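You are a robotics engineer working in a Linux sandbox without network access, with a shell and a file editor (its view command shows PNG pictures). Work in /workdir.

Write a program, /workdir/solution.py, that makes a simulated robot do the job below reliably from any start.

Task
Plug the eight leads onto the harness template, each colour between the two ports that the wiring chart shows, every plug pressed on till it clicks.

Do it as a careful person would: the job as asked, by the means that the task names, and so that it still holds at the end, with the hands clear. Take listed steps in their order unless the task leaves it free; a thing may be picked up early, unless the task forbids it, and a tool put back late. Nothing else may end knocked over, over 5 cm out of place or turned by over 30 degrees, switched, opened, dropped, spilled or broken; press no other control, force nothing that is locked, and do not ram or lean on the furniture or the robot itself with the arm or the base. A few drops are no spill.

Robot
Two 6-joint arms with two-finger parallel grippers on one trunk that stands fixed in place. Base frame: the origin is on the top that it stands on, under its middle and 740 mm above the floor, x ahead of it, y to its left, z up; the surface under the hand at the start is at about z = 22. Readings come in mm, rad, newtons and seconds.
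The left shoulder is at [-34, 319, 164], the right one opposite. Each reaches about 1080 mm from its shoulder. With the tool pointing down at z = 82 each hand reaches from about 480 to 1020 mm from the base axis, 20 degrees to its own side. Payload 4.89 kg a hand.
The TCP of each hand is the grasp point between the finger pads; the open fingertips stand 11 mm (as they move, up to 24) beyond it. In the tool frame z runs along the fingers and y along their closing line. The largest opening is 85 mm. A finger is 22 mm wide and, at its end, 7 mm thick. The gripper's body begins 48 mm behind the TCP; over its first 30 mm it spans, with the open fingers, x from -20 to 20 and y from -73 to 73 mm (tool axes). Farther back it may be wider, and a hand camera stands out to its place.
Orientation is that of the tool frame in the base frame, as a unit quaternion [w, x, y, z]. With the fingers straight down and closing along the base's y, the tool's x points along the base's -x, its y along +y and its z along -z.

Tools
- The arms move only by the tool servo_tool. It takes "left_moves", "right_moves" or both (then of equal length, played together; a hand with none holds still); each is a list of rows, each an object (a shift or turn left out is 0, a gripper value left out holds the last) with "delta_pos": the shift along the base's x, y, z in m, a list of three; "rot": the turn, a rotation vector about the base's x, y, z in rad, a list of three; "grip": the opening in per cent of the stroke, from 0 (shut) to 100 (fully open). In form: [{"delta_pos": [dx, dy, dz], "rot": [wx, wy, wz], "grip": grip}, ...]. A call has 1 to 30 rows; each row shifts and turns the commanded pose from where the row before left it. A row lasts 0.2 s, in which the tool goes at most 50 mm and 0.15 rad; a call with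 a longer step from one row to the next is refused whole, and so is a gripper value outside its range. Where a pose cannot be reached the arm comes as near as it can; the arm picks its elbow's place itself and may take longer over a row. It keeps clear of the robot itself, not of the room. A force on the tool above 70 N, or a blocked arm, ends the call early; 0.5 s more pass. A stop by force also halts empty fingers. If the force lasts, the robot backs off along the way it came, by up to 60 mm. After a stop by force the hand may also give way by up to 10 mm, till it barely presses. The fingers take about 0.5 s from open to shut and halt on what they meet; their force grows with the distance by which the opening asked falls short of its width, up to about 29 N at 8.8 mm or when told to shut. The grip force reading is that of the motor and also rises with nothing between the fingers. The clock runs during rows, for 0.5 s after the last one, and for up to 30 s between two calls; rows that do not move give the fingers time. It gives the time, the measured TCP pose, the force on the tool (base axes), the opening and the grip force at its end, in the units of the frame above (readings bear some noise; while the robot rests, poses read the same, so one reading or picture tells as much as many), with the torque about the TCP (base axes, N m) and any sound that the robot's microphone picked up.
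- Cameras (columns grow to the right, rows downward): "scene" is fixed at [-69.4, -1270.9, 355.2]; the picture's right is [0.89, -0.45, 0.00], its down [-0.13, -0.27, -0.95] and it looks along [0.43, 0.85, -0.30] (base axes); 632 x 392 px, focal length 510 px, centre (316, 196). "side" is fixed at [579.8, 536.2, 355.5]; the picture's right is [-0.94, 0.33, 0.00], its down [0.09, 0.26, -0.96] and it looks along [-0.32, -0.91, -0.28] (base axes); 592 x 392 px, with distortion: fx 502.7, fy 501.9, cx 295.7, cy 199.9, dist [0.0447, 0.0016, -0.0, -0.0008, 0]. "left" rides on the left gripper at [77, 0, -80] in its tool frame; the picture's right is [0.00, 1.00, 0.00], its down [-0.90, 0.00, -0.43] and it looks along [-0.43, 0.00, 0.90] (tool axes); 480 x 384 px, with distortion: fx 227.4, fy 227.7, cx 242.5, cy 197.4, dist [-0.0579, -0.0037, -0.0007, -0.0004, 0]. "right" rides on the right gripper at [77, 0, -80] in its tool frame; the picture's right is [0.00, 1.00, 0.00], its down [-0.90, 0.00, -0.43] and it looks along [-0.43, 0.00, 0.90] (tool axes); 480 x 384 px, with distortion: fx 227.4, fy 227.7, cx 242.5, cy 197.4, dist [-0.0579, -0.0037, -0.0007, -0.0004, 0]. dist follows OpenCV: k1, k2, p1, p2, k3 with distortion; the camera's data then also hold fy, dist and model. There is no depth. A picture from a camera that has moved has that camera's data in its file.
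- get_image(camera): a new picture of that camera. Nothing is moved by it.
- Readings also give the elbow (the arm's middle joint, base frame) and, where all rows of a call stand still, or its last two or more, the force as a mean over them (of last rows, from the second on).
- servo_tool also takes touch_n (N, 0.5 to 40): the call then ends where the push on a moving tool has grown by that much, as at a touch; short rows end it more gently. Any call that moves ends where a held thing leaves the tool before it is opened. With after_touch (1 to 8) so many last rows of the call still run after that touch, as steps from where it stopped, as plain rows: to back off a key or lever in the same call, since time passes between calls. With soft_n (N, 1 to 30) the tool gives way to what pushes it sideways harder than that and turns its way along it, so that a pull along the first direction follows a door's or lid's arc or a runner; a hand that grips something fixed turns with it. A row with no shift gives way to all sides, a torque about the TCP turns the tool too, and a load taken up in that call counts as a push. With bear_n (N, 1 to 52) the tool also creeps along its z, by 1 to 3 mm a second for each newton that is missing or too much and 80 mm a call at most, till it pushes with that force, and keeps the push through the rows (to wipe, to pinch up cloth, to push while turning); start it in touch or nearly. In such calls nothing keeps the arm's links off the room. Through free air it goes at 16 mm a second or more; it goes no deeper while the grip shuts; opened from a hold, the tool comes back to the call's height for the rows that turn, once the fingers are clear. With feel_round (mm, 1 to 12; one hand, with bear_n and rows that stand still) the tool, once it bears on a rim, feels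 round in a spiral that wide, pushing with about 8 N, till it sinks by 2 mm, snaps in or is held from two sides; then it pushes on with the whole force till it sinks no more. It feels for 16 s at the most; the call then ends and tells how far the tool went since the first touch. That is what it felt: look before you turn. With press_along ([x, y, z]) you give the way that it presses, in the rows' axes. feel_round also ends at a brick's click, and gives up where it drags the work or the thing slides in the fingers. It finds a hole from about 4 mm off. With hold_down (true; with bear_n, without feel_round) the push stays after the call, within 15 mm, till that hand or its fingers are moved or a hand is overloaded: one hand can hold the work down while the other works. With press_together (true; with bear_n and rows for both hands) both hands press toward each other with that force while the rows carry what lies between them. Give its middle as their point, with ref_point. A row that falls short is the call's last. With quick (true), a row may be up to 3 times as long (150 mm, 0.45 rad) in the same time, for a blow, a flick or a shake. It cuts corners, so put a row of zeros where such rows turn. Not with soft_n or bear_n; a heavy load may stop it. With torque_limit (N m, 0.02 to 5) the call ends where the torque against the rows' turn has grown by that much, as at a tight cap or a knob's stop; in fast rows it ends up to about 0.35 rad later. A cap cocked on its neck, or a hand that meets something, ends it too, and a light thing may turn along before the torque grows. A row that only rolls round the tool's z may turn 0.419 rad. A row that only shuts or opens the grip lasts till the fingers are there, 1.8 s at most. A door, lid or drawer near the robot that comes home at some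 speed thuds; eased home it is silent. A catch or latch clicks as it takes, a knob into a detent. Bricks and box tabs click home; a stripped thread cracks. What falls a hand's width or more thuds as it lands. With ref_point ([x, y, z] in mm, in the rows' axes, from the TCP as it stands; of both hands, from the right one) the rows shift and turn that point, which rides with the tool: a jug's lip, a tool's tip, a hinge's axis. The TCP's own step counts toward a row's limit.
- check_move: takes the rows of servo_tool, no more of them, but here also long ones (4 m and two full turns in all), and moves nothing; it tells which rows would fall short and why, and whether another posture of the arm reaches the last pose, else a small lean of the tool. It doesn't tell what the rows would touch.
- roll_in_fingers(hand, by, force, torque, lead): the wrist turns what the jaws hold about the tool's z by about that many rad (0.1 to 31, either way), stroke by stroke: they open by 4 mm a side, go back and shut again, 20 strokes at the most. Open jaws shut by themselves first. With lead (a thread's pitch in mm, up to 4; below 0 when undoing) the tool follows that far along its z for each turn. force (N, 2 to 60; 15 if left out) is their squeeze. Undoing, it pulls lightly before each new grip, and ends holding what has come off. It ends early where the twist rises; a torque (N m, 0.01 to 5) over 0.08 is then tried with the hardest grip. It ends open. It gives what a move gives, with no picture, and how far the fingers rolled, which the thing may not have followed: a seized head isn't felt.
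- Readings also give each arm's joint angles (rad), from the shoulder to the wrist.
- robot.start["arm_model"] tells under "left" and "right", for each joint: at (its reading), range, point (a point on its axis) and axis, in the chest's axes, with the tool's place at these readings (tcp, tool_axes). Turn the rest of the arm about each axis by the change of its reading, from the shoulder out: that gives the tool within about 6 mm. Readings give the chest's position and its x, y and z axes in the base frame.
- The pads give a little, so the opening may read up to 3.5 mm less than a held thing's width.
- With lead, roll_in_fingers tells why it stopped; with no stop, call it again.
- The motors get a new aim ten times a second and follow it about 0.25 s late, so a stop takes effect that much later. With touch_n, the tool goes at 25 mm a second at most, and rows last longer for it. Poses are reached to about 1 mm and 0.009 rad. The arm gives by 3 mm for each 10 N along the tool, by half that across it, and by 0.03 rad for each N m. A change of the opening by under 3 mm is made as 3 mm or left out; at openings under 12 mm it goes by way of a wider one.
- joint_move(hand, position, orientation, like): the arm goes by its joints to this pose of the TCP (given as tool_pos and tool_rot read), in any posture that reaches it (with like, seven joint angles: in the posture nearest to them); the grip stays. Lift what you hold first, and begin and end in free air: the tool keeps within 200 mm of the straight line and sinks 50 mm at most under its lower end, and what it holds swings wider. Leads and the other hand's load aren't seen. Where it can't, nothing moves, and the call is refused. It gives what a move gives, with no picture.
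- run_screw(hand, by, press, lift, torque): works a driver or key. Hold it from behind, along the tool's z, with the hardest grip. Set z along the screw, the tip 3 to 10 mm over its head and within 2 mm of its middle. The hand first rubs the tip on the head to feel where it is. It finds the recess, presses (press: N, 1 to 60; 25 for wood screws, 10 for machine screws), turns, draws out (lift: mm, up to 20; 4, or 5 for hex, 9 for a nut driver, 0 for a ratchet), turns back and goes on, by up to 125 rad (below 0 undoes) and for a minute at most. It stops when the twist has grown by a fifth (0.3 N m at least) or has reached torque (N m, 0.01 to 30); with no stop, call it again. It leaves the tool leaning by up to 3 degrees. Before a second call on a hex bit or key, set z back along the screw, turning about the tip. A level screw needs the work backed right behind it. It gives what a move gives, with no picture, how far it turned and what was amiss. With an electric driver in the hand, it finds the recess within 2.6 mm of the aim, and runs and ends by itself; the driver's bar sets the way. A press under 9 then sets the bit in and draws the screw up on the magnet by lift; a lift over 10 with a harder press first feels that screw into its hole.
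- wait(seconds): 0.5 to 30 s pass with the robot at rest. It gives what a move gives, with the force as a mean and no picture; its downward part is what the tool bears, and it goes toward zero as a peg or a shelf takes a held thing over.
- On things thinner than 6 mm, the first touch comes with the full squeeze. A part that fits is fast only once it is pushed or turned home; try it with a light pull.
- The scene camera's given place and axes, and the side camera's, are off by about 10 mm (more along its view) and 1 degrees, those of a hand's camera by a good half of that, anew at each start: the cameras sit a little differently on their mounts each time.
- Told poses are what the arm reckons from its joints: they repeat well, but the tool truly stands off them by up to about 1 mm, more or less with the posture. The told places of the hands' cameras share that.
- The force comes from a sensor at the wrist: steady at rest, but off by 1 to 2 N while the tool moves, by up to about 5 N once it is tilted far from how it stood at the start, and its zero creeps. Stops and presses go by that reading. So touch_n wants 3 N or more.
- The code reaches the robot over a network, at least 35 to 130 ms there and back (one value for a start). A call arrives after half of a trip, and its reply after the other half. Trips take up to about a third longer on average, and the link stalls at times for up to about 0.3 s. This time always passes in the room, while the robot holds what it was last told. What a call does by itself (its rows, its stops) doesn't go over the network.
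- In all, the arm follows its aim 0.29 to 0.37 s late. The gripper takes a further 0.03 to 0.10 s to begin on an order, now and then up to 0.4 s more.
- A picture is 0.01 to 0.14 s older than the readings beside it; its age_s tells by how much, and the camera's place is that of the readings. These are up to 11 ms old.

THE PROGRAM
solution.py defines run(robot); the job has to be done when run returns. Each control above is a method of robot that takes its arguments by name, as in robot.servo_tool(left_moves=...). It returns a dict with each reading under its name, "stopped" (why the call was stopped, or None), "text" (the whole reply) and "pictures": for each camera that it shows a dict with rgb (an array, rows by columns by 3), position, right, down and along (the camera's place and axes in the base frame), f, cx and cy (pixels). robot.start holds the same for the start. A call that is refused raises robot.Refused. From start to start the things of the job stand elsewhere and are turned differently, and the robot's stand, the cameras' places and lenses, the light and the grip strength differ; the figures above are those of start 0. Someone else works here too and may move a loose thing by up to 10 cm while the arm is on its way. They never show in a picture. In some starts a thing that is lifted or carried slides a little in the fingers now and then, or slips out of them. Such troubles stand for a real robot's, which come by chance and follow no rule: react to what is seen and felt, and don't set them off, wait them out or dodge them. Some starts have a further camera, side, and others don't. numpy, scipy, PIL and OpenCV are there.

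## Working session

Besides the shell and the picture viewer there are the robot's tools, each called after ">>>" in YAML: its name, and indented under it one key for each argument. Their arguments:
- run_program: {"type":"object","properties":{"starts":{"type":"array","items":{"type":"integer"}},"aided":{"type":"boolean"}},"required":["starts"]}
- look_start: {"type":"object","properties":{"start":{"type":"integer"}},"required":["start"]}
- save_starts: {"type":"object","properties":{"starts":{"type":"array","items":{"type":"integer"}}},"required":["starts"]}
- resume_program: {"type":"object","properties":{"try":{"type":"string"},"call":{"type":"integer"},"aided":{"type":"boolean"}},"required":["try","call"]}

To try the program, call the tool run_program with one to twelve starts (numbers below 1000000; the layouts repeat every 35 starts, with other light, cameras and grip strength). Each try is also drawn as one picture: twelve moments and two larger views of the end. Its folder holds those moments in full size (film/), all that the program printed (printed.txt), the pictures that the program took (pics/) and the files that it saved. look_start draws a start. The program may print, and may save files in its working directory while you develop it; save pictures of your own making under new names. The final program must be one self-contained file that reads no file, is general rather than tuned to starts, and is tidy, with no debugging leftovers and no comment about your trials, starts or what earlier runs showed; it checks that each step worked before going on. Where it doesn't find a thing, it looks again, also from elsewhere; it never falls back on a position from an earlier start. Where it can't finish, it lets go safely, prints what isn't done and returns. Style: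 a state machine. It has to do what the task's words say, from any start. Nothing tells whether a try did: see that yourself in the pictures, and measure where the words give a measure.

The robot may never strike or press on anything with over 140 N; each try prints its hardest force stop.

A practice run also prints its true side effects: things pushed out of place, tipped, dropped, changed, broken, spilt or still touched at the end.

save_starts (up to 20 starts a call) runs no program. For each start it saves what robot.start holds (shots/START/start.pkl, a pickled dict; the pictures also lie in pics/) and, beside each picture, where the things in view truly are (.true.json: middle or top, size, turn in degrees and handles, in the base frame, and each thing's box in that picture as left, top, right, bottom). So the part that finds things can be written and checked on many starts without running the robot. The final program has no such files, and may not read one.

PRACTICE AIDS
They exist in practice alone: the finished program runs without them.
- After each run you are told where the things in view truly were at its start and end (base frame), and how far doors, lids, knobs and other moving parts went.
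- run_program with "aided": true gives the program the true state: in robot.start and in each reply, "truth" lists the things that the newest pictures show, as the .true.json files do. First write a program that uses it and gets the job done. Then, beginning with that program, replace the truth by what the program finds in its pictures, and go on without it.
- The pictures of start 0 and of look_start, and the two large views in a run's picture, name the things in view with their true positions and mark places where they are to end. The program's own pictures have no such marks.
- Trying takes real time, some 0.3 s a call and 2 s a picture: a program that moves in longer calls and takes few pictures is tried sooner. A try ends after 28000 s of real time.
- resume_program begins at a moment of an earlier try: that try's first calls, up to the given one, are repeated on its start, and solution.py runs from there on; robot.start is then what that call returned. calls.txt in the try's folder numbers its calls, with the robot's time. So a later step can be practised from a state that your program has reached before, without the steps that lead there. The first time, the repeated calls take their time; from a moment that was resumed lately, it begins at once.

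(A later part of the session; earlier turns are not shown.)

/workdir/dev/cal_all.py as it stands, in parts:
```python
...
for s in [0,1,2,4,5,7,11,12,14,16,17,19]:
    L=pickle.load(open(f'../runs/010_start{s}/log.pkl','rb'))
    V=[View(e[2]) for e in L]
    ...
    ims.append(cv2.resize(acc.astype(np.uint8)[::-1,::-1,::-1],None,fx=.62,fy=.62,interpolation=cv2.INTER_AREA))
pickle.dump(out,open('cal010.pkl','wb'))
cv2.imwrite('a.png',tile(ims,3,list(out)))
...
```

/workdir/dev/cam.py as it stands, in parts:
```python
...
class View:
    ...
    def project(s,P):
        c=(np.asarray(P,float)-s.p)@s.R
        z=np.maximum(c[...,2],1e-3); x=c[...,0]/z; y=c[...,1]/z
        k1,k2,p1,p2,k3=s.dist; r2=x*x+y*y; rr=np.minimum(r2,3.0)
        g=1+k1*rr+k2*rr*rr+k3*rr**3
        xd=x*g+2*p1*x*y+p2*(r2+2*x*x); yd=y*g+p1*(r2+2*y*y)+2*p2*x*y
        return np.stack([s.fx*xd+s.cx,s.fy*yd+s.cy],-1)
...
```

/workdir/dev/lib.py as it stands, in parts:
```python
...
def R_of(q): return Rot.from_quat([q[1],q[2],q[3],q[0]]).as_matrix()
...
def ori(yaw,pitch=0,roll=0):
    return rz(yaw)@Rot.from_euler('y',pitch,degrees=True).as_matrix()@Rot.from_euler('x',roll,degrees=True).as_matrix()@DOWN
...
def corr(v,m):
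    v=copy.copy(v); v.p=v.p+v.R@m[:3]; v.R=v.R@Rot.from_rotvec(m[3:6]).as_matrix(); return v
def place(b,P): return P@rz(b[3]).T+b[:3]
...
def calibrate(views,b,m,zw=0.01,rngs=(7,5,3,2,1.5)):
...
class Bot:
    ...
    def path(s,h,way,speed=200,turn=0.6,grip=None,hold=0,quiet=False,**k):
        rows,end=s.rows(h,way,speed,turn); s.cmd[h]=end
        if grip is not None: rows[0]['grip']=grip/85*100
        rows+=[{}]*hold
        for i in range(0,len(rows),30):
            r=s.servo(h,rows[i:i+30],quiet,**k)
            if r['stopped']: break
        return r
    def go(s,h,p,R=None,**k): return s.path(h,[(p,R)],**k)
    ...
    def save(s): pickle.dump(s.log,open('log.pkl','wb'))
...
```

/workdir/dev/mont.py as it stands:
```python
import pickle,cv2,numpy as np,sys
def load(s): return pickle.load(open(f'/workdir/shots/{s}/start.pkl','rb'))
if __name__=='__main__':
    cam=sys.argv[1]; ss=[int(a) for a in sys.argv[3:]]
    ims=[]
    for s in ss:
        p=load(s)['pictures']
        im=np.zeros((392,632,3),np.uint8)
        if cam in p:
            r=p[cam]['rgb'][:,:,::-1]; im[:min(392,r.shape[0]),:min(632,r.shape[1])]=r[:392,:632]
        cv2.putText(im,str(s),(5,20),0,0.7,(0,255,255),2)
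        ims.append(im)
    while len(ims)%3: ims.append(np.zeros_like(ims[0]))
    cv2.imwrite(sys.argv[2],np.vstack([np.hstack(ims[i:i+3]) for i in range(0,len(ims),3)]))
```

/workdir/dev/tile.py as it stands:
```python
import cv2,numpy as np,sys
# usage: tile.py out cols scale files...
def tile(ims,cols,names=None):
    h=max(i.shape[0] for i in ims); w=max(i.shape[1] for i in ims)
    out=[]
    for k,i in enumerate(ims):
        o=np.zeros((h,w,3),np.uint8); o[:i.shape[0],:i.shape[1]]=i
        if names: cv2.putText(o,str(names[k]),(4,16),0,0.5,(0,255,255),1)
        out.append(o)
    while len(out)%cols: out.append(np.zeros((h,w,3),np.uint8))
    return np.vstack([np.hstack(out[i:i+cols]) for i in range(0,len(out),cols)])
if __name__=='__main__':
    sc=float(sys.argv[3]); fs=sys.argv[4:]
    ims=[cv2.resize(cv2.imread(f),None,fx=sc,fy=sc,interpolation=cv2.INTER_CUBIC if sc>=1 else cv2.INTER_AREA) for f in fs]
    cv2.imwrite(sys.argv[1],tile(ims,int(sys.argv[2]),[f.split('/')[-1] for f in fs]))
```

View /workdir/dev/a.png

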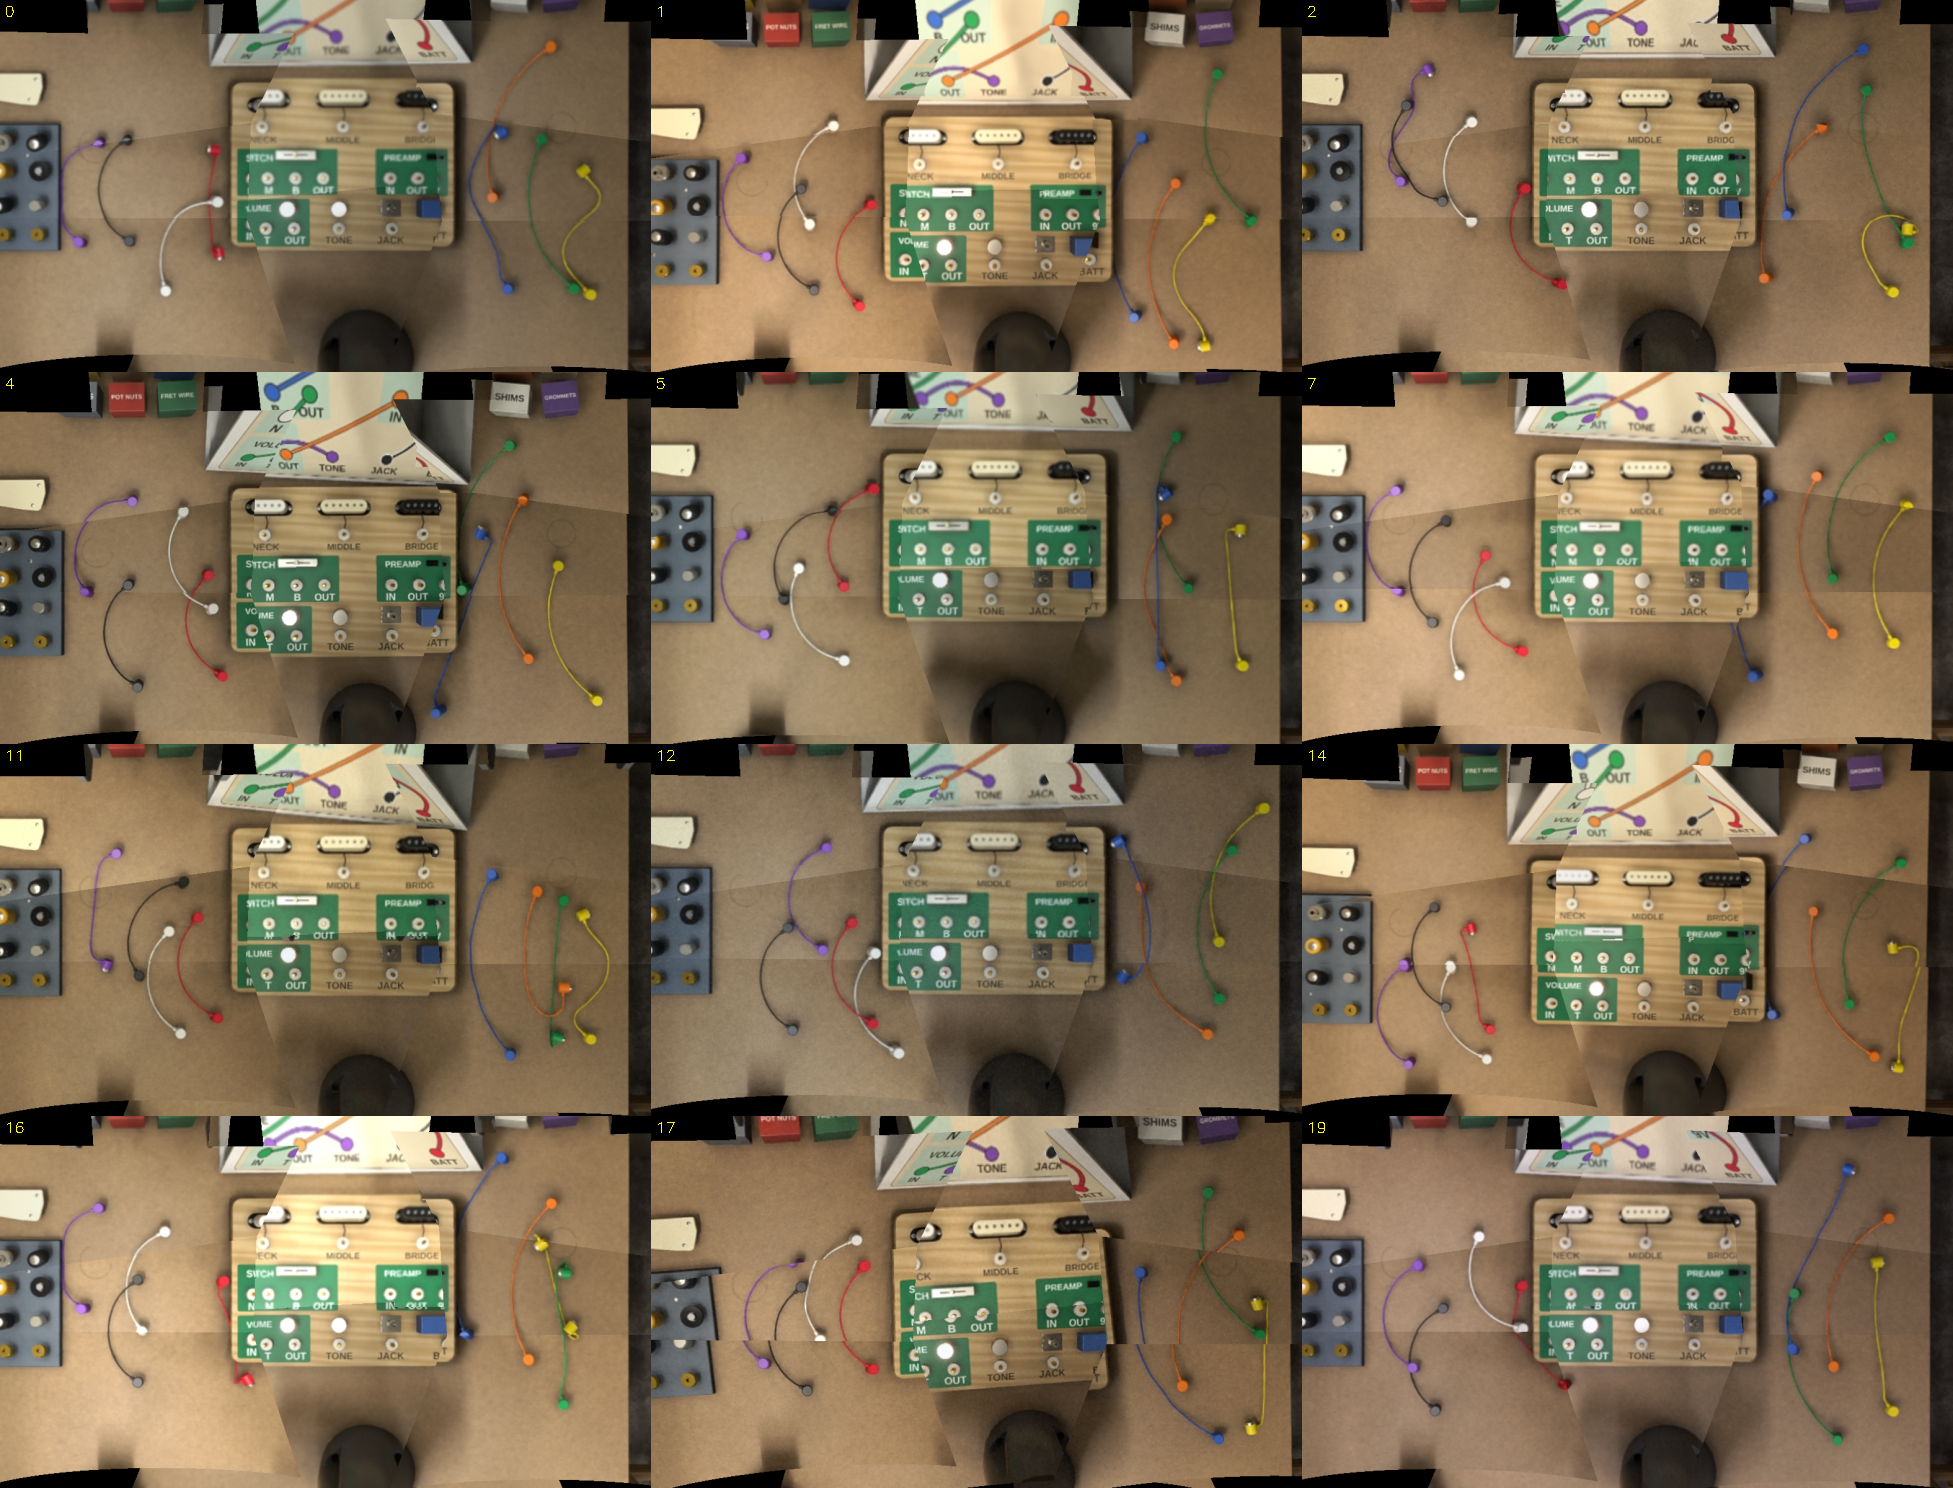

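View /workdir/dev/b.png

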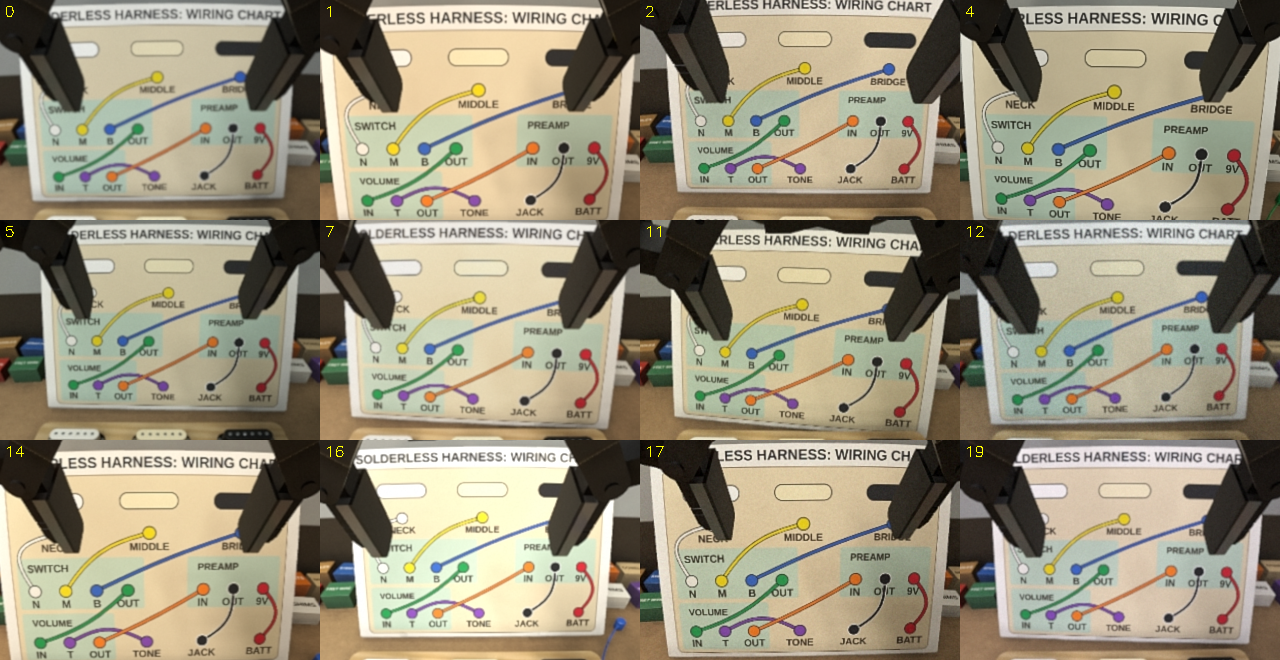

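```bash
cd /workdir/dev; python -c "
from mont import load
import numpy as np, pickle
s=load(1)
print(s.keys())
am=s['arm_model']['right']
print(am if not isinstance(am,dict) else {k:v for k,v in am.items()})
print(s['right_joint angles'], s['right_tool_pos'], s['chest position'])
L=pickle.load(open('../runs/010_start1/log.pkl','rb'))
for e in L[:7]: print(e[3]['right_tool_pos'],e[3]['right_tool_rot'],e[3]['right_joint angles'],e[3]['right_elbow'],[v for k,v in e[3].items() if 'allow' in k])
for k in range(20):
    s=load(k); print(k,s['right_tool_pos'],s['left_tool_pos'],s['arm_model']['right']['joints'][0]['point'] if 'joints' in s['arm_model']['right'] else '', 'side' in s['pictures'])
"; python -c "import torch" ; python -c "import numba"; python -c "import cv2,scipy,numpy;print(cv2.__version__,scipy.__version__,numpy.__version__)"; which gcc
```

```text
dict_keys(['stopped', 'text', 'clock', 'left_tool_pos', 'left_tool_rot', 'left_contact_force', 'left_moment', 'left_opening', 'left_grasp_force', 'left_joint angles', 'left_elbow', 'right_tool_pos', 'right_tool_rot', 'right_contact_force', 'right_moment', 'right_opening', 'right_grasp_force', 'right_joint angles', 'right_elbow', 'chest position', 'chest axes', 'pictures', 'arm_model'])
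{'at': [-1.26624, 0.11746, 0.0, 1.4591, 1.5769, 1.57045, -1.26676], 'range': [[-2.96706, 2.96706], [-1.65806, 1.95477], [0.0, 0.0], [0.03491, 2.86234], [-1.15192, 4.76475], [-2.96706, 2.96706], [-3.05433, 3.05433]], 'point': [[60.0, -420.0, 0.0], [191.6, -378.6, 0.0], [191.6, -378.6, 0.0], [81.6, -465.4, 422.1], [199.2, -839.4, 419.8], [320.3, -801.3, 419.8], [350.3, -896.7, 319.9]], 'axis': [[0.0, 0.0, 1.0], [0.954, 0.2999, 0.0], [0.0, 0.0, 0.0], [0.954, 0.2999, 0.0], [-0.954, -0.2999, 0.0], [-0.2999, 0.954, -0.0003], [0.0004, -0.0002, -1.0]], 'slides': [False, False, False, False, False, False, False], 'tcp': [350.4, -896.8, 177.8], 'tool_axes': [[-1.0, -0.0004, -0.0004], [-0.0004, 1.0, -0.0002], [0.0004, -0.0002, -1.0]]}
[-1.267, 0.117, 0.0, 1.459, 1.578, 1.571, -1.267] [350.2, -897.0, 341.8] [-0.3, -0.1, 163.8]
[399.6, -385.5, 249.9] [-0.087, 0.001, 0.996, -0.003] [-0.264, -0.302, 0.0, 2.039, 1.571, 1.621, -0.258] [-59.9, -380.1, 569.8] [[3.316, -2.793]]
[419.7, -385.1, 159.4] [-0.087, 0.001, 0.996, -0.002] [-0.25, -0.171, 0.0, 2.185, 1.847, 1.618, -0.244] [-8.1, -395.0, 583.1] [[3.316, -2.793]]
[380.2, -420.5, 130.1] [-0.071, -0.571, 0.816, -0.049] [-0.295, -0.307, 0.0, 2.412, 2.096, 1.742, -1.515] [-61.0, -376.0, 569.0] [[4.538, -1.396]]
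[380.7, -350.4, 130.0] [-0.069, 0.571, 0.817, 0.05] [-0.319, -0.326, 0.0, 2.396, 1.967, 1.435, 0.894] [-66.8, -371.1, 567.1] [[2.094, -3.84]]
[340.4, -385.3, 129.3] [-0.301, 0.001, 0.954, 0.0] [-0.243, -0.044, 0.0, 2.162, 1.522, 1.709, -0.197] [43.9, -409.0, 588.9] [[3.142, -2.793]]
[399.8, -384.9, 259.3] [0.216, 0.001, 0.976, -0.002] [-0.44, -0.726, 0.0, 2.403, 2.079, 1.395, -0.401] [-192.0, -293.9, 482.0] [[3.316, -2.618]]
[280.1, -89.7, 168.9] [-0.13, -0.002, 0.991, -0.002] [0.552, -0.094, 0.0, 2.091, 1.77, 1.438, 0.532] [22.0, -435.0, 586.9] [[2.443, -3.491]]
0 [358.9, -501.7, 302.2] [383.0, -62.6, 292.2]  True
1 [350.2, -897.0, 341.8] [465.5, -93.9, 271.3]  True
2 [349.5, -902.1, 286.5] [474.7, -10.7, 272.4]  True
3 [349.5, -900.2, 285.8] [466.1, -91.8, 325.3]  True
4 [413.7, -471.4, 288.2] [475.0, -5.2, 271.5]  True
5 [341.1, -522.6, 354.6] [383.3, -61.2, 353.2]  True
6 [350.3, -889.8, 331.9] [474.2, -21.9, 283.0]  True
7 [399.9, -527.4, 285.8] [472.4, -50.9, 270.5]  True
8 [349.6, -896.3, 286.3] [474.8, -3.9, 284.8]  True
9 [405.4, -465.7, 262.8] [561.0, -7.8, 332.9]  True
10 [350.7, -893.2, 298.5] [474.6, -1.0, 269.8]  True
11 [350.0, -896.2, 304.5] [471.3, -56.8, 284.8]  True
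12 [428.9, -471.0, 260.3] [474.9, -20.3, 283.7]  True
13 [350.9, -887.2, 332.0] [472.4, -47.0, 271.1]  True
14 [351.0, -891.1, 281.0] [474.7, -3.6, 293.0]  True
15 [423.2, -492.0, 255.7] [560.3, -38.3, 329.0]  True
16 [349.9, -898.6, 319.7] [558.7, -49.4, 309.0]  True
17 [357.5, -532.4, 314.1] [553.6, -91.5, 264.6]  True
18 [350.9, -889.4, 322.7] [473.2, -39.5, 268.0]  True
19 [359.9, -493.0, 358.0] [560.9, -14.4, 317.7]  True
4.12.0 1.16.1 2.3.5Traceback (most recent call last):
  File "<string>", line 1, in <module>
    import torch
ModuleNotFoundError: No module named 'torch'
Traceback (most recent call last):
  File "<string>", line 1, in <module>
    import numba
ModuleNotFoundError: No module named 'numba'
which: no gcc in (/usr/local/sbin:/usr/local/bin:/usr/sbin:/usr/bin:/sbin:/bin)
```

```bash
cd /workdir/dev; ls ../runs/009_start0/film; python -c "
import cv2
from tile import tile
import glob
fs=sorted(glob.glob('../runs/009_start0/film/*'))
ims=[cv2.imread(f) for f in fs]
print([i.shape for i in ims])
cv2.imwrite('a.png',tile([ims[3],ims[5]],2))
"
```

```text
00_0s.png
01_12s.png
02_26s.png
03_28s.png
04_31s.png
05_34s.png
06_50s.png
07_65s.png
08_67s.png
09_71s.png
10_74s.png
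11_79s.png
[(400, 640, 3), (400, 640, 3), (400, 640, 3), (400, 640, 3), (400, 640, 3), (400, 640, 3), (400, 640, 3), (400, 640, 3), (400, 640, 3), (400, 640, 3), (400, 640, 3), (400, 640, 3)]
```

View /workdir/dev/a.png

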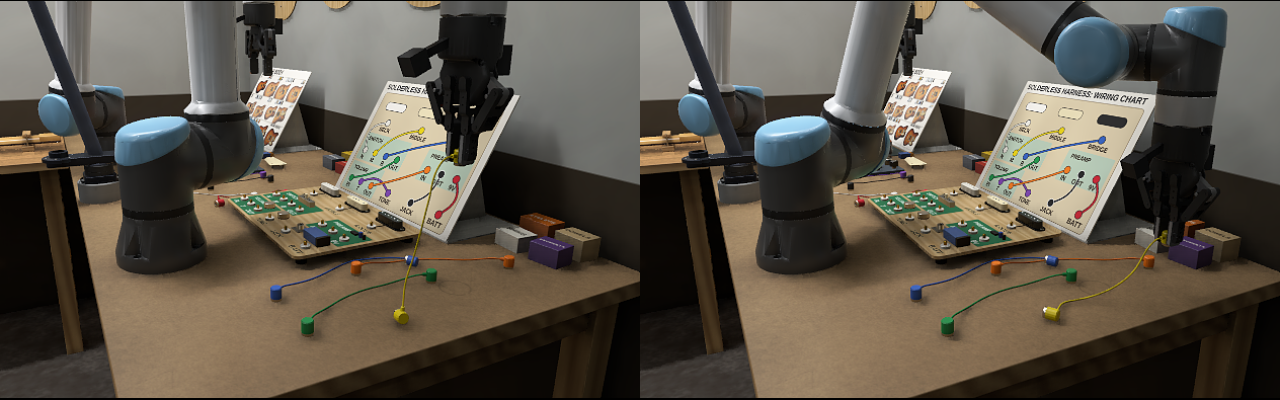

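```bash
cd /workdir/dev; cat > stereo.py <<'E'
from lib import *
out={}
for s in [0,1,2,4,5,7,11,12,14,16,17,19]:
    L=pickle.load(open(f'../runs/010_start{s}/log.pkl','rb'))
    V=[View(e[2]) for e in L]
    x0=316 if s in(1,4,14,17) else 371
    if s==14: x0=322
    b,m,r=calibrate(V[:5],np.array([x0,-384,22,0.]),np.zeros(6),rngs=(12,9,7,5,3,2,1.5))
    print(s,b,m[:3],m[3:]*1000,round(r,2))
    out[s]=(b,m)
pickle.dump(out,open('cal010.pkl','wb'))
U,W=np.meshgrid(np.arange(-140,140,1.),np.arange(-195,195,1.),indexing='ij')
zs=np.arange(-2,42,1.5)
C=np.zeros((len(zs),)+U.shape);MEAN=np.zeros((len(zs),)+U.shape+(3,));NN=0
for s,(b,m) in out.items():
    L=pickle.load(open(f'../runs/010_start{s}/log.pkl','rb'))
    V=[corr(View(e[2]),m) for e in L[:12]]
    for k,z in enumerate(zs):
        P=place(b,np.stack([U,W,np.full_like(U,z)],-1)); I=[];K=[]
        for v in V:
            uv=v.project(P).astype(np.float32)
            ok=(uv[...,0]>2)&(uv[...,0]<477)&(uv[...,1]>2)&(uv[...,1]<228)&(np.linalg.norm(P-v.p,axis=-1)<360)
            im=np.log(cv2.remap(v.rgb,uv[...,0],uv[...,1],cv2.INTER_LINEAR)+20.)
            if ok.sum()<3000: continue
            im-=np.median(im[ok].mean(-1)-(I[0][ok].mean(-1) if I else 0))
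            I.append(im);K.append(ok)
        I=np.array(I);K=np.array(K)[...,None]*1.
        n=K.sum(0)+1e-6; mu=(I*K).sum(0)/n
        C[k]+=(np.minimum(np.abs(I-mu),.3)*K).sum(0).sum(-1)/np.maximum(n[...,0]-.8,.5)
        if s==2: MEAN[k]=mu
C=np.array([cv2.GaussianBlur(c,(0,0),1.5) for c in C])
H=zs[C.argmin(0)]
import matplotlib; matplotlib.use('Agg'); import matplotlib.pyplot as plt
f,a=plt.subplots(2,1,figsize=(15,20))
k=C.argmin(0); T=np.take_along_axis(MEAN,k[None,...,None],0)[0]; T=np.exp(T); T=np.clip(T/np.percentile(T,99),0,1)
a[0].imshow(T,extent=(-195,195,140,-140)); p=a[1].imshow(H,extent=(-195,195,140,-140),cmap='nipy_spectral'); plt.colorbar(p,orientation='horizontal',fraction=.03)
for x in a: x.set_xticks(range(-190,200,20)); x.set_yticks(range(-140,141,20))
plt.tight_layout(); plt.savefig('a.png',dpi=80)
E
python stereo.py
```

```text
0 [ 370.99 -383.35   22.88   -0.03] [ 3.95  1.24 -2.18] [-8.33  4.68  3.02] 0.2
1 [ 319.87 -386.03   22.34    0.03] [ 3.05  2.74 -1.61] [2.96 1.29 4.11] 0.15
2 [ 370.71 -383.08   23.2    -0.02] [9.39 0.72 9.7 ] [ 2.96  5.78 -3.82] 0.13
4 [ 319.36 -385.84   22.43    0.06] [ 1.08 -3.13 -2.93] [-3.82  5.74 -2.12] 0.14
5 [ 372.21 -385.42   22.1    -0.05] [  5.17  -8.44 -15.56] [-13.73   2.25   0.46] 0.16
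7 [ 371.94 -386.58   22.23   -0.1 ] [-1.45  1.22  1.18] [-0.5  11.52 -1.78] 0.16
11 [ 368.94 -384.52   22.15   -0.06] [ 6.23  5.71 -8.02] [-4.02  2.37 -6.34] 0.13
12 [ 371.56 -383.75   22.89   -0.1 ] [2.51 4.2  2.92] [-2.14 10.03  3.94] 0.19
14 [ 322.12 -385.71   21.79    0.03] [ 3.59  2.25 -5.12] [-0.25 -7.41  1.97] 0.14
16 [ 371.48 -384.35   22.03    0.08] [-4.02  2.82 -4.81] [-13.85   3.63   3.93] 0.16
17 [ 322.06 -385.93   22.42   -0.02] [10.67 -4.31 -6.52] [  3.84 -13.52  14.01] 0.12
19 [ 371.62 -384.31   22.06   -0.04] [ 4.74  3.36 -3.48] [-6.96 -0.11 17.64] 0.15Traceback (most recent call last):
  File "/workdir/dev/stereo.py", line 33, in <module>
    import matplotlib; matplotlib.use('Agg'); import matplotlib.pyplot as plt
    ^^^^^^^^^^^^^^^^^
ModuleNotFoundError: No module named 'matplotlib'
```

View /workdir/dev/a.png

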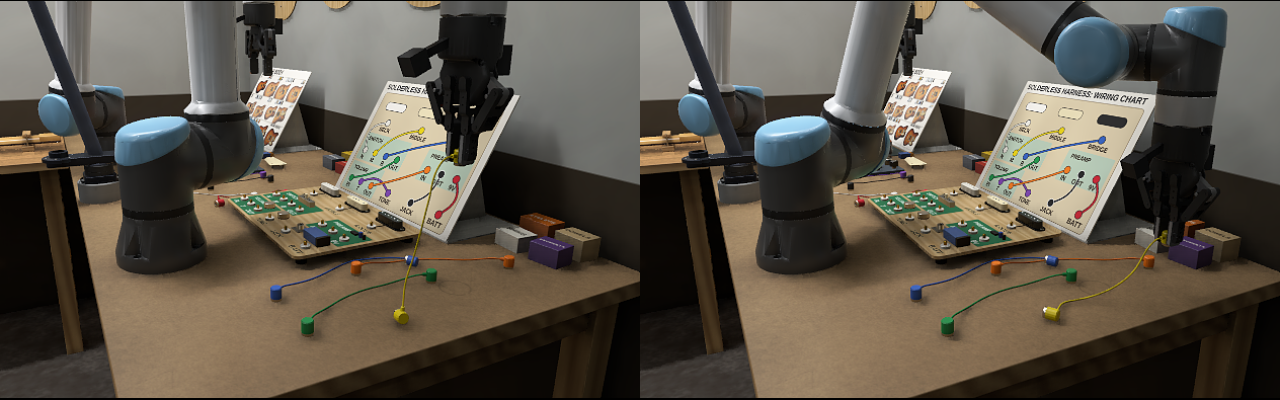

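```bash
cd /workdir/dev; python - <<'E'
s=open('stereo.py').read()
s=s[:s.index('import matplotlib')]+'''
k=C.argmin(0); T=np.take_along_axis(MEAN,k[None,...,None],0)[0]; T=np.exp(T); T=(np.clip(T/np.percentile(T,99),0,1)*255).astype(np.uint8)[...,::-1]
np.save('H.npy',H)
A=cv2.resize(T,None,fx=3,fy=3,interpolation=cv2.INTER_CUBIC); B=cv2.resize(cv2.applyColorMap((np.clip(H+2,0,44)*255/44).astype(np.uint8),cv2.COLORMAP_TURBO),None,fx=3,fy=3,interpolation=cv2.INTER_NEAREST)
for im in (A,B):
    for v in range(-180,200,20): cv2.putText(im,str(v),((v+195)*3-12,12),0,.4,(255,255,255),1); cv2.line(im,((v+195)*3,14),((v+195)*3,22),(255,255,255))
    for u in range(-120,140,20): cv2.putText(im,str(u),(0,(u+140)*3+4),0,.4,(255,255,255),1); cv2.line(im,(34,(u+140)*3),(42,(u+140)*3),(255,255,255))
for z in range(0,42,5): cv2.putText(B,str(z),(500+z*10,835),0,.6,[int(c) for c in cv2.applyColorMap(np.uint8([[(z+2)*255/44]]),cv2.COLORMAP_TURBO)[0,0]],2)
cv2.imwrite('a.png',np.vstack([A,B]))
'''
open('stereo.py','w').write(s)
E
python stereo.py >/dev/null
```

```text
(no output)
```

View /workdir/dev/a.png

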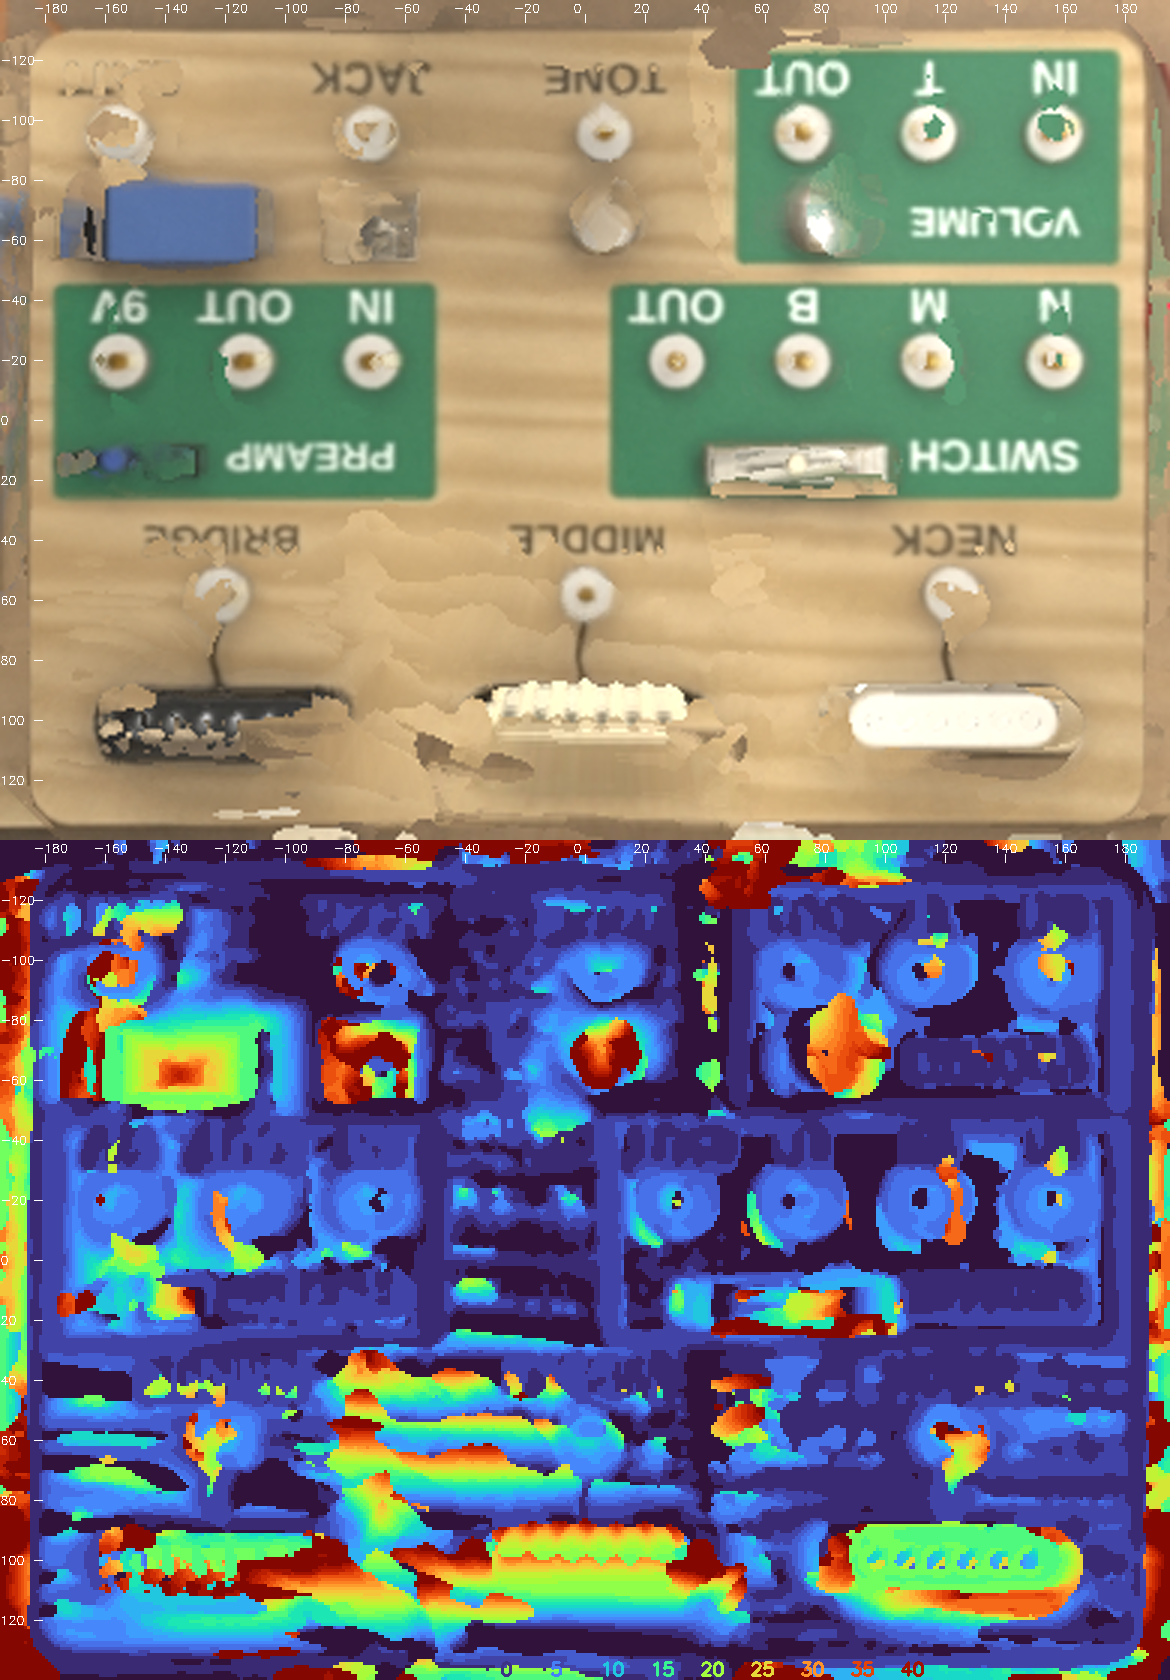

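```bash
cd /workdir/dev; cat > kin.py <<'E'
import numpy as np
BASE=np.array([60.,-420.,164.])
def ik(p,R):
    W=p-242*R[:,2]-BASE; r=np.hypot(W[0],W[1])
    if r<140: return None
    q1=np.arctan2(W[1],W[0])-np.arcsin(133.5/r)
    e=np.array([np.cos(q1),np.sin(q1),0]); n=np.array([-np.sin(q1),np.cos(q1),0])
    a=np.cross(R[:,2],n); a/=np.linalg.norm(a)
    J=W-100*a
    x,z=J@e,J[2]; d=np.hypot(x,z)
    c=(d*d-425**2-392**2)/(2*425*392)
    if abs(c)>1: return None
    q3=np.arccos(c); q2=np.pi/2-np.arctan2(z,x)-np.arctan2(392*np.sin(q3),425+392*c)
    q4=np.arctan2(a[2],a@e)+q2+q3
    q5=np.arccos(R[:,2]@n)
    q6=np.arctan2(a@R[:,1],-a@R[:,0])
    return np.array([q1,q2,q3,q4,q5,q6]),W+BASE,J+BASE,d,x,z
if __name__=='__main__':
    from lib import *
    L=pickle.load(open('../runs/010_start1/log.pkl','rb'))
    for e in L[:12]:
        r=e[3]; print(ik(np.array(r['right_tool_pos']),R_of(r['right_tool_rot']))[0],np.array(r['right_joint angles'])[[0,1,3,4,5,6]])
E
python kin.py
cat > ../solution.py <<'E'
import sys; sys.path.insert(0,'/workdir/dev')
from lib import *
from kin import ik
def run(robot):
    B=Bot(robot); h='right'
    B.go('left',[400,400,380],quiet=True)
    B.go(h,[420,-420,260],quiet=True)
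    rng=np.random.default_rng(int(abs(robot.start['right_tool_pos'][0]*10)))
    out=[]
    p0,R0=B.cmd[h]
    for i in range(260):
        az=rng.uniform(-90,70); r=rng.uniform(110,400); z=rng.choice([25,55,55,110,200,330])
        yaw=az-25+rng.uniform(-150,150); pitch=rng.choice([0,0,15,30,45,60,-30])
        p=np.array([60+r*np.cos(np.radians(az)),-420+r*np.sin(np.radians(az)),z]); R=ori(yaw,pitch)
        k=ik(p,R)
        if k is None or k[3]>330 or abs(k[0][5])>2.8: continue
        far=np.array([60+450*np.cos(np.radians(az)),-420+450*np.sin(np.radians(az)),200])
        way=[(far,ori(az-25,0)),(far,ori(yaw,0)),(far,R),(p,R)]
        rows=[];a,Ra=p0,R0
        for q,Q in way:
            rows.append({'delta_pos':list((q-a)/1000),'rot':list(Rot.from_matrix(Q@Ra.T).as_rotvec())}); a,Ra=q,Q
        try: t=robot.check_move(right_moves=rows)['text']
        except robot.Refused as e: t='REF '+str(e)
        out.append((p,yaw,pitch,t))
    pickle.dump(out,open('cm.pkl','wb'))
E
```

```text
[-0.26 -0.3   2.04  1.57  1.62 -0.26] [-0.26 -0.3   2.04  1.57  1.62 -0.26]
[-0.25 -0.17  2.19  1.85  1.62 -0.24] [-0.25 -0.17  2.19  1.85  1.62 -0.24]
[-0.29 -0.31  2.41  2.09  1.74 -1.51] [-0.29 -0.31  2.41  2.1   1.74 -1.51]
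[-0.32 -0.32  2.4   1.97  1.44  0.9 ] [-0.32 -0.33  2.4   1.97  1.44  0.89]
[-0.24 -0.04  2.16  1.52  1.71 -0.2 ] [-0.24 -0.04  2.16  1.52  1.71 -0.2 ]
[-0.44 -0.72  2.4   2.08  1.39 -0.4 ] [-0.44 -0.73  2.4   2.08  1.4  -0.4 ]
[ 0.55 -0.09  2.09  1.77  1.44  0.53] [ 0.55 -0.09  2.09  1.77  1.44  0.53]
[0.43 0.11 1.87 1.75 1.47 0.41] [0.43 0.11 1.87 1.75 1.46 0.41]
[0.36 0.4  1.51 1.66 1.48 0.35] [0.36 0.4  1.51 1.66 1.48 0.35]
[-1.17 -0.23  2.23  1.9   1.81 -1.16] [-1.17 -0.23  2.23  1.9   1.81 -1.16]
[-0.86  0.07  1.95  1.84  1.77 -0.85] [-0.86  0.07  1.95  1.84  1.77 -0.85]
[-0.7   0.38  1.54  1.72  1.74 -0.69] [-0.7   0.38  1.54  1.72  1.74 -0.69]
```

>>> run_program:
  starts: [0,4,5,7]
  aided: true

```text
start 0: the program ran to its end; ended at 10 s after 153 calls; force stops 0; side effects: none; picture: runs/011_start0/film.png
truly, at the start (base frame, mm): white lead middle [261.0, -113.0, 6.0]; white plug middle [176.0, -98.0, 10.0], turned 16.0 degrees; white plug middle [315.0, -176.0, 10.0], turned 96.0 degrees; yellow lead middle [265.0, -769.0, 5.0]; yellow plug middle [169.0, -780.0, 10.0], turned 44.0 degrees; yellow plug middle [362.0, -776.0, 8.0], turned -143.0 degrees; blue lead middle [318.0, -614.0, 5.0]; blue plug middle [177.0, -652.0, 10.0], turned 41.0 degrees; blue plug middle [426.0, -640.0, 7.0], turned 32.0 degrees; green lead middle [288.0, -701.0, 5.0]; green plug middle [177.0, -754.0, 10.0], turned 48.0 degrees; green plug middle [410.0, -705.0, 10.0], turned 156.0 degrees; purple lead middle [337.0, 58.0, 6.0]; purple plug middle [250.0, 38.0, 10.0], turned 53.0 degrees; purple plug middle [409.0, 9.0, 10.0], turned 107.0 degrees; orange lead middle [453.0, -645.0, 5.0]
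truly, at the end (base frame, mm): white lead middle [261.0, -113.0, 6.0]; white plug middle [176.0, -98.0, 10.0], turned 16.0 degrees; white plug middle [315.0, -176.0, 10.0], turned 96.0 degrees; yellow lead middle [265.0, -769.0, 5.0]; yellow plug middle [169.0, -780.0, 10.0], turned 44.0 degrees; yellow plug middle [362.0, -776.0, 8.0], turned -143.0 degrees; blue lead middle [318.0, -614.0, 5.0]; blue plug middle [177.0, -652.0, 10.0], turned 41.0 degrees; blue plug middle [426.0, -640.0, 7.0], turned 32.0 degrees; green lead middle [288.0, -701.0, 5.0]; green plug middle [177.0, -754.0, 10.0], turned 48.0 degrees; green plug middle [410.0, -705.0, 10.0], turned 156.0 degrees; purple lead middle [337.0, 58.0, 6.0]; purple plug middle [250.0, 38.0, 10.0], turned 53.0 degrees; purple plug middle [409.0, 9.0, 10.0], turned 107.0 degrees; orange lead middle [453.0, -645.0, 5.0]

start 4: the program ran to its end; ended at 27 s after 152 calls; force stops 0; side effects: none; picture: runs/011_start4/film.png
truly, at the start (base frame, mm): white lead middle [329.0, -119.0, 6.0]; white plug middle [261.0, -170.0, 10.0], turned 67.0 degrees; white plug middle [414.0, -124.0, 10.0], turned 147.0 degrees; yellow lead middle [215.0, -734.0, 5.0]; yellow plug middle [116.0, -788.0, 10.0], turned 51.0 degrees; yellow plug middle [328.0, -729.0, 10.0], turned 161.0 degrees; blue lead middle [246.0, -574.0, 4.0]; blue plug middle [100.0, -537.0, 10.0], turned 20.0 degrees; blue plug middle [383.0, -607.0, 7.0], turned -113.0 degrees; green lead middle [418.0, -588.0, 5.0]; green plug middle [296.0, -578.0, 10.0], turned 18.0 degrees; green plug middle [522.0, -651.0, 10.0], turned 126.0 degrees; purple lead middle [380.0, 29.0, 6.0]; purple plug middle [291.0, 32.0,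 10.0], turned 36.0 degrees; purple plug middle [435.0, -41.0, 10.0], turned 90.0 degrees; orange lead middle [308.0, -647.0, 5.0]
truly, at the end (base frame, mm): white lead middle [329.0, -119.0, 6.0]; white plug middle [261.0, -170.0, 10.0], turned 67.0 degrees; white plug middle [414.0, -124.0, 10.0], turned 147.0 degrees; yellow lead middle [215.0, -734.0, 5.0]; yellow plug middle [116.0, -788.0, 10.0], turned 51.0 degrees; yellow plug middle [328.0, -729.0, 10.0], turned 161.0 degrees; blue lead middle [246.0, -574.0, 4.0]; blue plug middle [100.0, -537.0, 10.0], turned 20.0 degrees; blue plug middle [383.0, -607.0, 7.0], turned -113.0 degrees; green lead middle [418.0, -588.0, 5.0]; green plug middle [296.0, -578.0, 10.0], turned 18.0 degrees; green plug middle [522.0, -651.0, 10.0], turned 126.0 degrees; purple lead middle [380.0, 29.0, 6.0]; purple plug middle [291.0, 32.0, 10.0], turned 36.0 degrees; purple plug middle [435.0, -41.0, 10.0], turned 90.0 degrees; orange lead middle [308.0, -647.0, 5.0]

start 5: the program ran to its end; ended at 13 s after 148 calls; force stops 0; side effects: none; picture: runs/011_start5/film.png
truly, at the start (base frame, mm): white lead middle [235.0, -77.0, 6.0]; white plug middle [175.0, -137.0, 10.0], turned 76.0 degrees; white plug middle [320.0, -68.0, 10.0], turned 156.0 degrees; yellow lead middle [285.0, -767.0, 5.0]; yellow plug middle [168.0, -781.0, 10.0], turned 26.0 degrees; yellow plug middle [381.0, -778.0, 7.0], turned 85.0 degrees; blue lead middle [322.0, -648.0, 10.0]; blue plug middle [168.0, -653.0, 10.0], turned 16.0 degrees; blue plug middle [443.0, -659.0, 8.0], turned 37.0 degrees; green lead middle [410.0, -658.0, 5.0]; green plug middle [293.0, -695.0, 10.0], turned 40.0 degrees; green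 plug middle [530.0, -678.0, 10.0], turned 148.0 degrees; purple lead middle [287.0, 40.0, 6.0]; purple plug middle [216.0, -13.0, 10.0], turned 75.0 degrees; purple plug middle [373.0, 22.0, 10.0], turned 129.0 degrees; orange lead middle [270.0, -641.0, 5.0]
truly, at the end (base frame, mm): white lead middle [235.0, -77.0, 6.0]; white plug middle [175.0, -137.0, 10.0], turned 76.0 degrees; white plug middle [320.0, -68.0, 10.0], turned 156.0 degrees; yellow lead middle [285.0, -767.0, 5.0]; yellow plug middle [168.0, -781.0, 10.0], turned 26.0 degrees; yellow plug middle [381.0, -778.0, 7.0], turned 85.0 degrees; blue lead middle [322.0, -648.0, 10.0]; blue plug middle [168.0, -653.0, 10.0], turned 16.0 degrees; blue plug middle [443.0, -659.0, 8.0], turned 37.0 degrees; green lead middle [410.0, -658.0, 5.0]; green plug middle [293.0, -695.0, 10.0], turned 40.0 degrees; green plug middle [530.0, -678.0, 10.0], turned 148.0 degrees; purple lead middle [287.0, 40.0, 6.0]; purple plug middle [216.0, -13.0, 10.0], turned 75.0 degrees; purple plug middle [373.0, 22.0, 10.0], turned 129.0 degrees; orange lead middle [270.0, -641.0, 5.0]

start 7: the program ran to its end; ended at 16 s after 158 calls; force stops 0; side effects: none; picture: runs/011_start7/film.png
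truly, at the start (base frame, mm): white lead middle [240.0, -91.0, 6.0]; white plug middle [156.0, -82.0, 10.0], turned 24.0 degrees; white plug middle [300.0, -151.0, 10.0], turned 104.0 degrees; yellow lead middle [316.0, -765.0, 5.0]; yellow plug middle [204.0, -780.0, 10.0], turned 29.0 degrees; yellow plug middle [423.0, -801.0, 10.0], turned 139.0 degrees; blue lead middle [296.0, -538.0, 4.0]; blue plug middle [152.0, -561.0, 10.0], turned 32.0 degrees; blue plug middle [435.0, -584.0, 10.0], turned 138.0 degrees; green lead middle [431.0, -703.0, 5.0]; green plug middle [310.0, -685.0, 10.0], turned 14.0 degrees; green plug middle [531.0, -773.0, 10.0], turned 122.0 degrees; purple lead middle [366.0, 54.0, 6.0]; purple plug middle [286.0, 16.0, 10.0], turned 64.0 degrees; purple plug middle [447.0, 19.0, 10.0], turned 116.0 degrees; orange lead middle [341.0, -643.0, 5.0]
truly, at the end (base frame, mm): white lead middle [240.0, -91.0, 6.0]; white plug middle [156.0, -82.0, 10.0], turned 24.0 degrees; white plug middle [300.0, -151.0, 10.0], turned 104.0 degrees; yellow lead middle [316.0, -765.0, 5.0]; yellow plug middle [204.0, -780.0, 10.0], turned 29.0 degrees; yellow plug middle [423.0, -801.0, 10.0], turned 139.0 degrees; blue lead middle [296.0, -538.0, 4.0]; blue plug middle [152.0, -561.0, 10.0], turned 32.0 degrees; blue plug middle [435.0, -584.0, 10.0], turned 138.0 degrees; green lead middle [431.0, -703.0, 5.0]; green plug middle [310.0, -685.0, 10.0], turned 14.0 degrees; green plug middle [531.0, -773.0, 10.0], turned 122.0 degrees; purple lead middle [366.0, 54.0, 6.0]; purple plug middle [286.0, 16.0, 10.0], turned 64.0 degrees; purple plug middle [447.0, 19.0, 10.0], turned 116.0 degrees; orange lead middle [341.0, -643.0, 5.0]
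```

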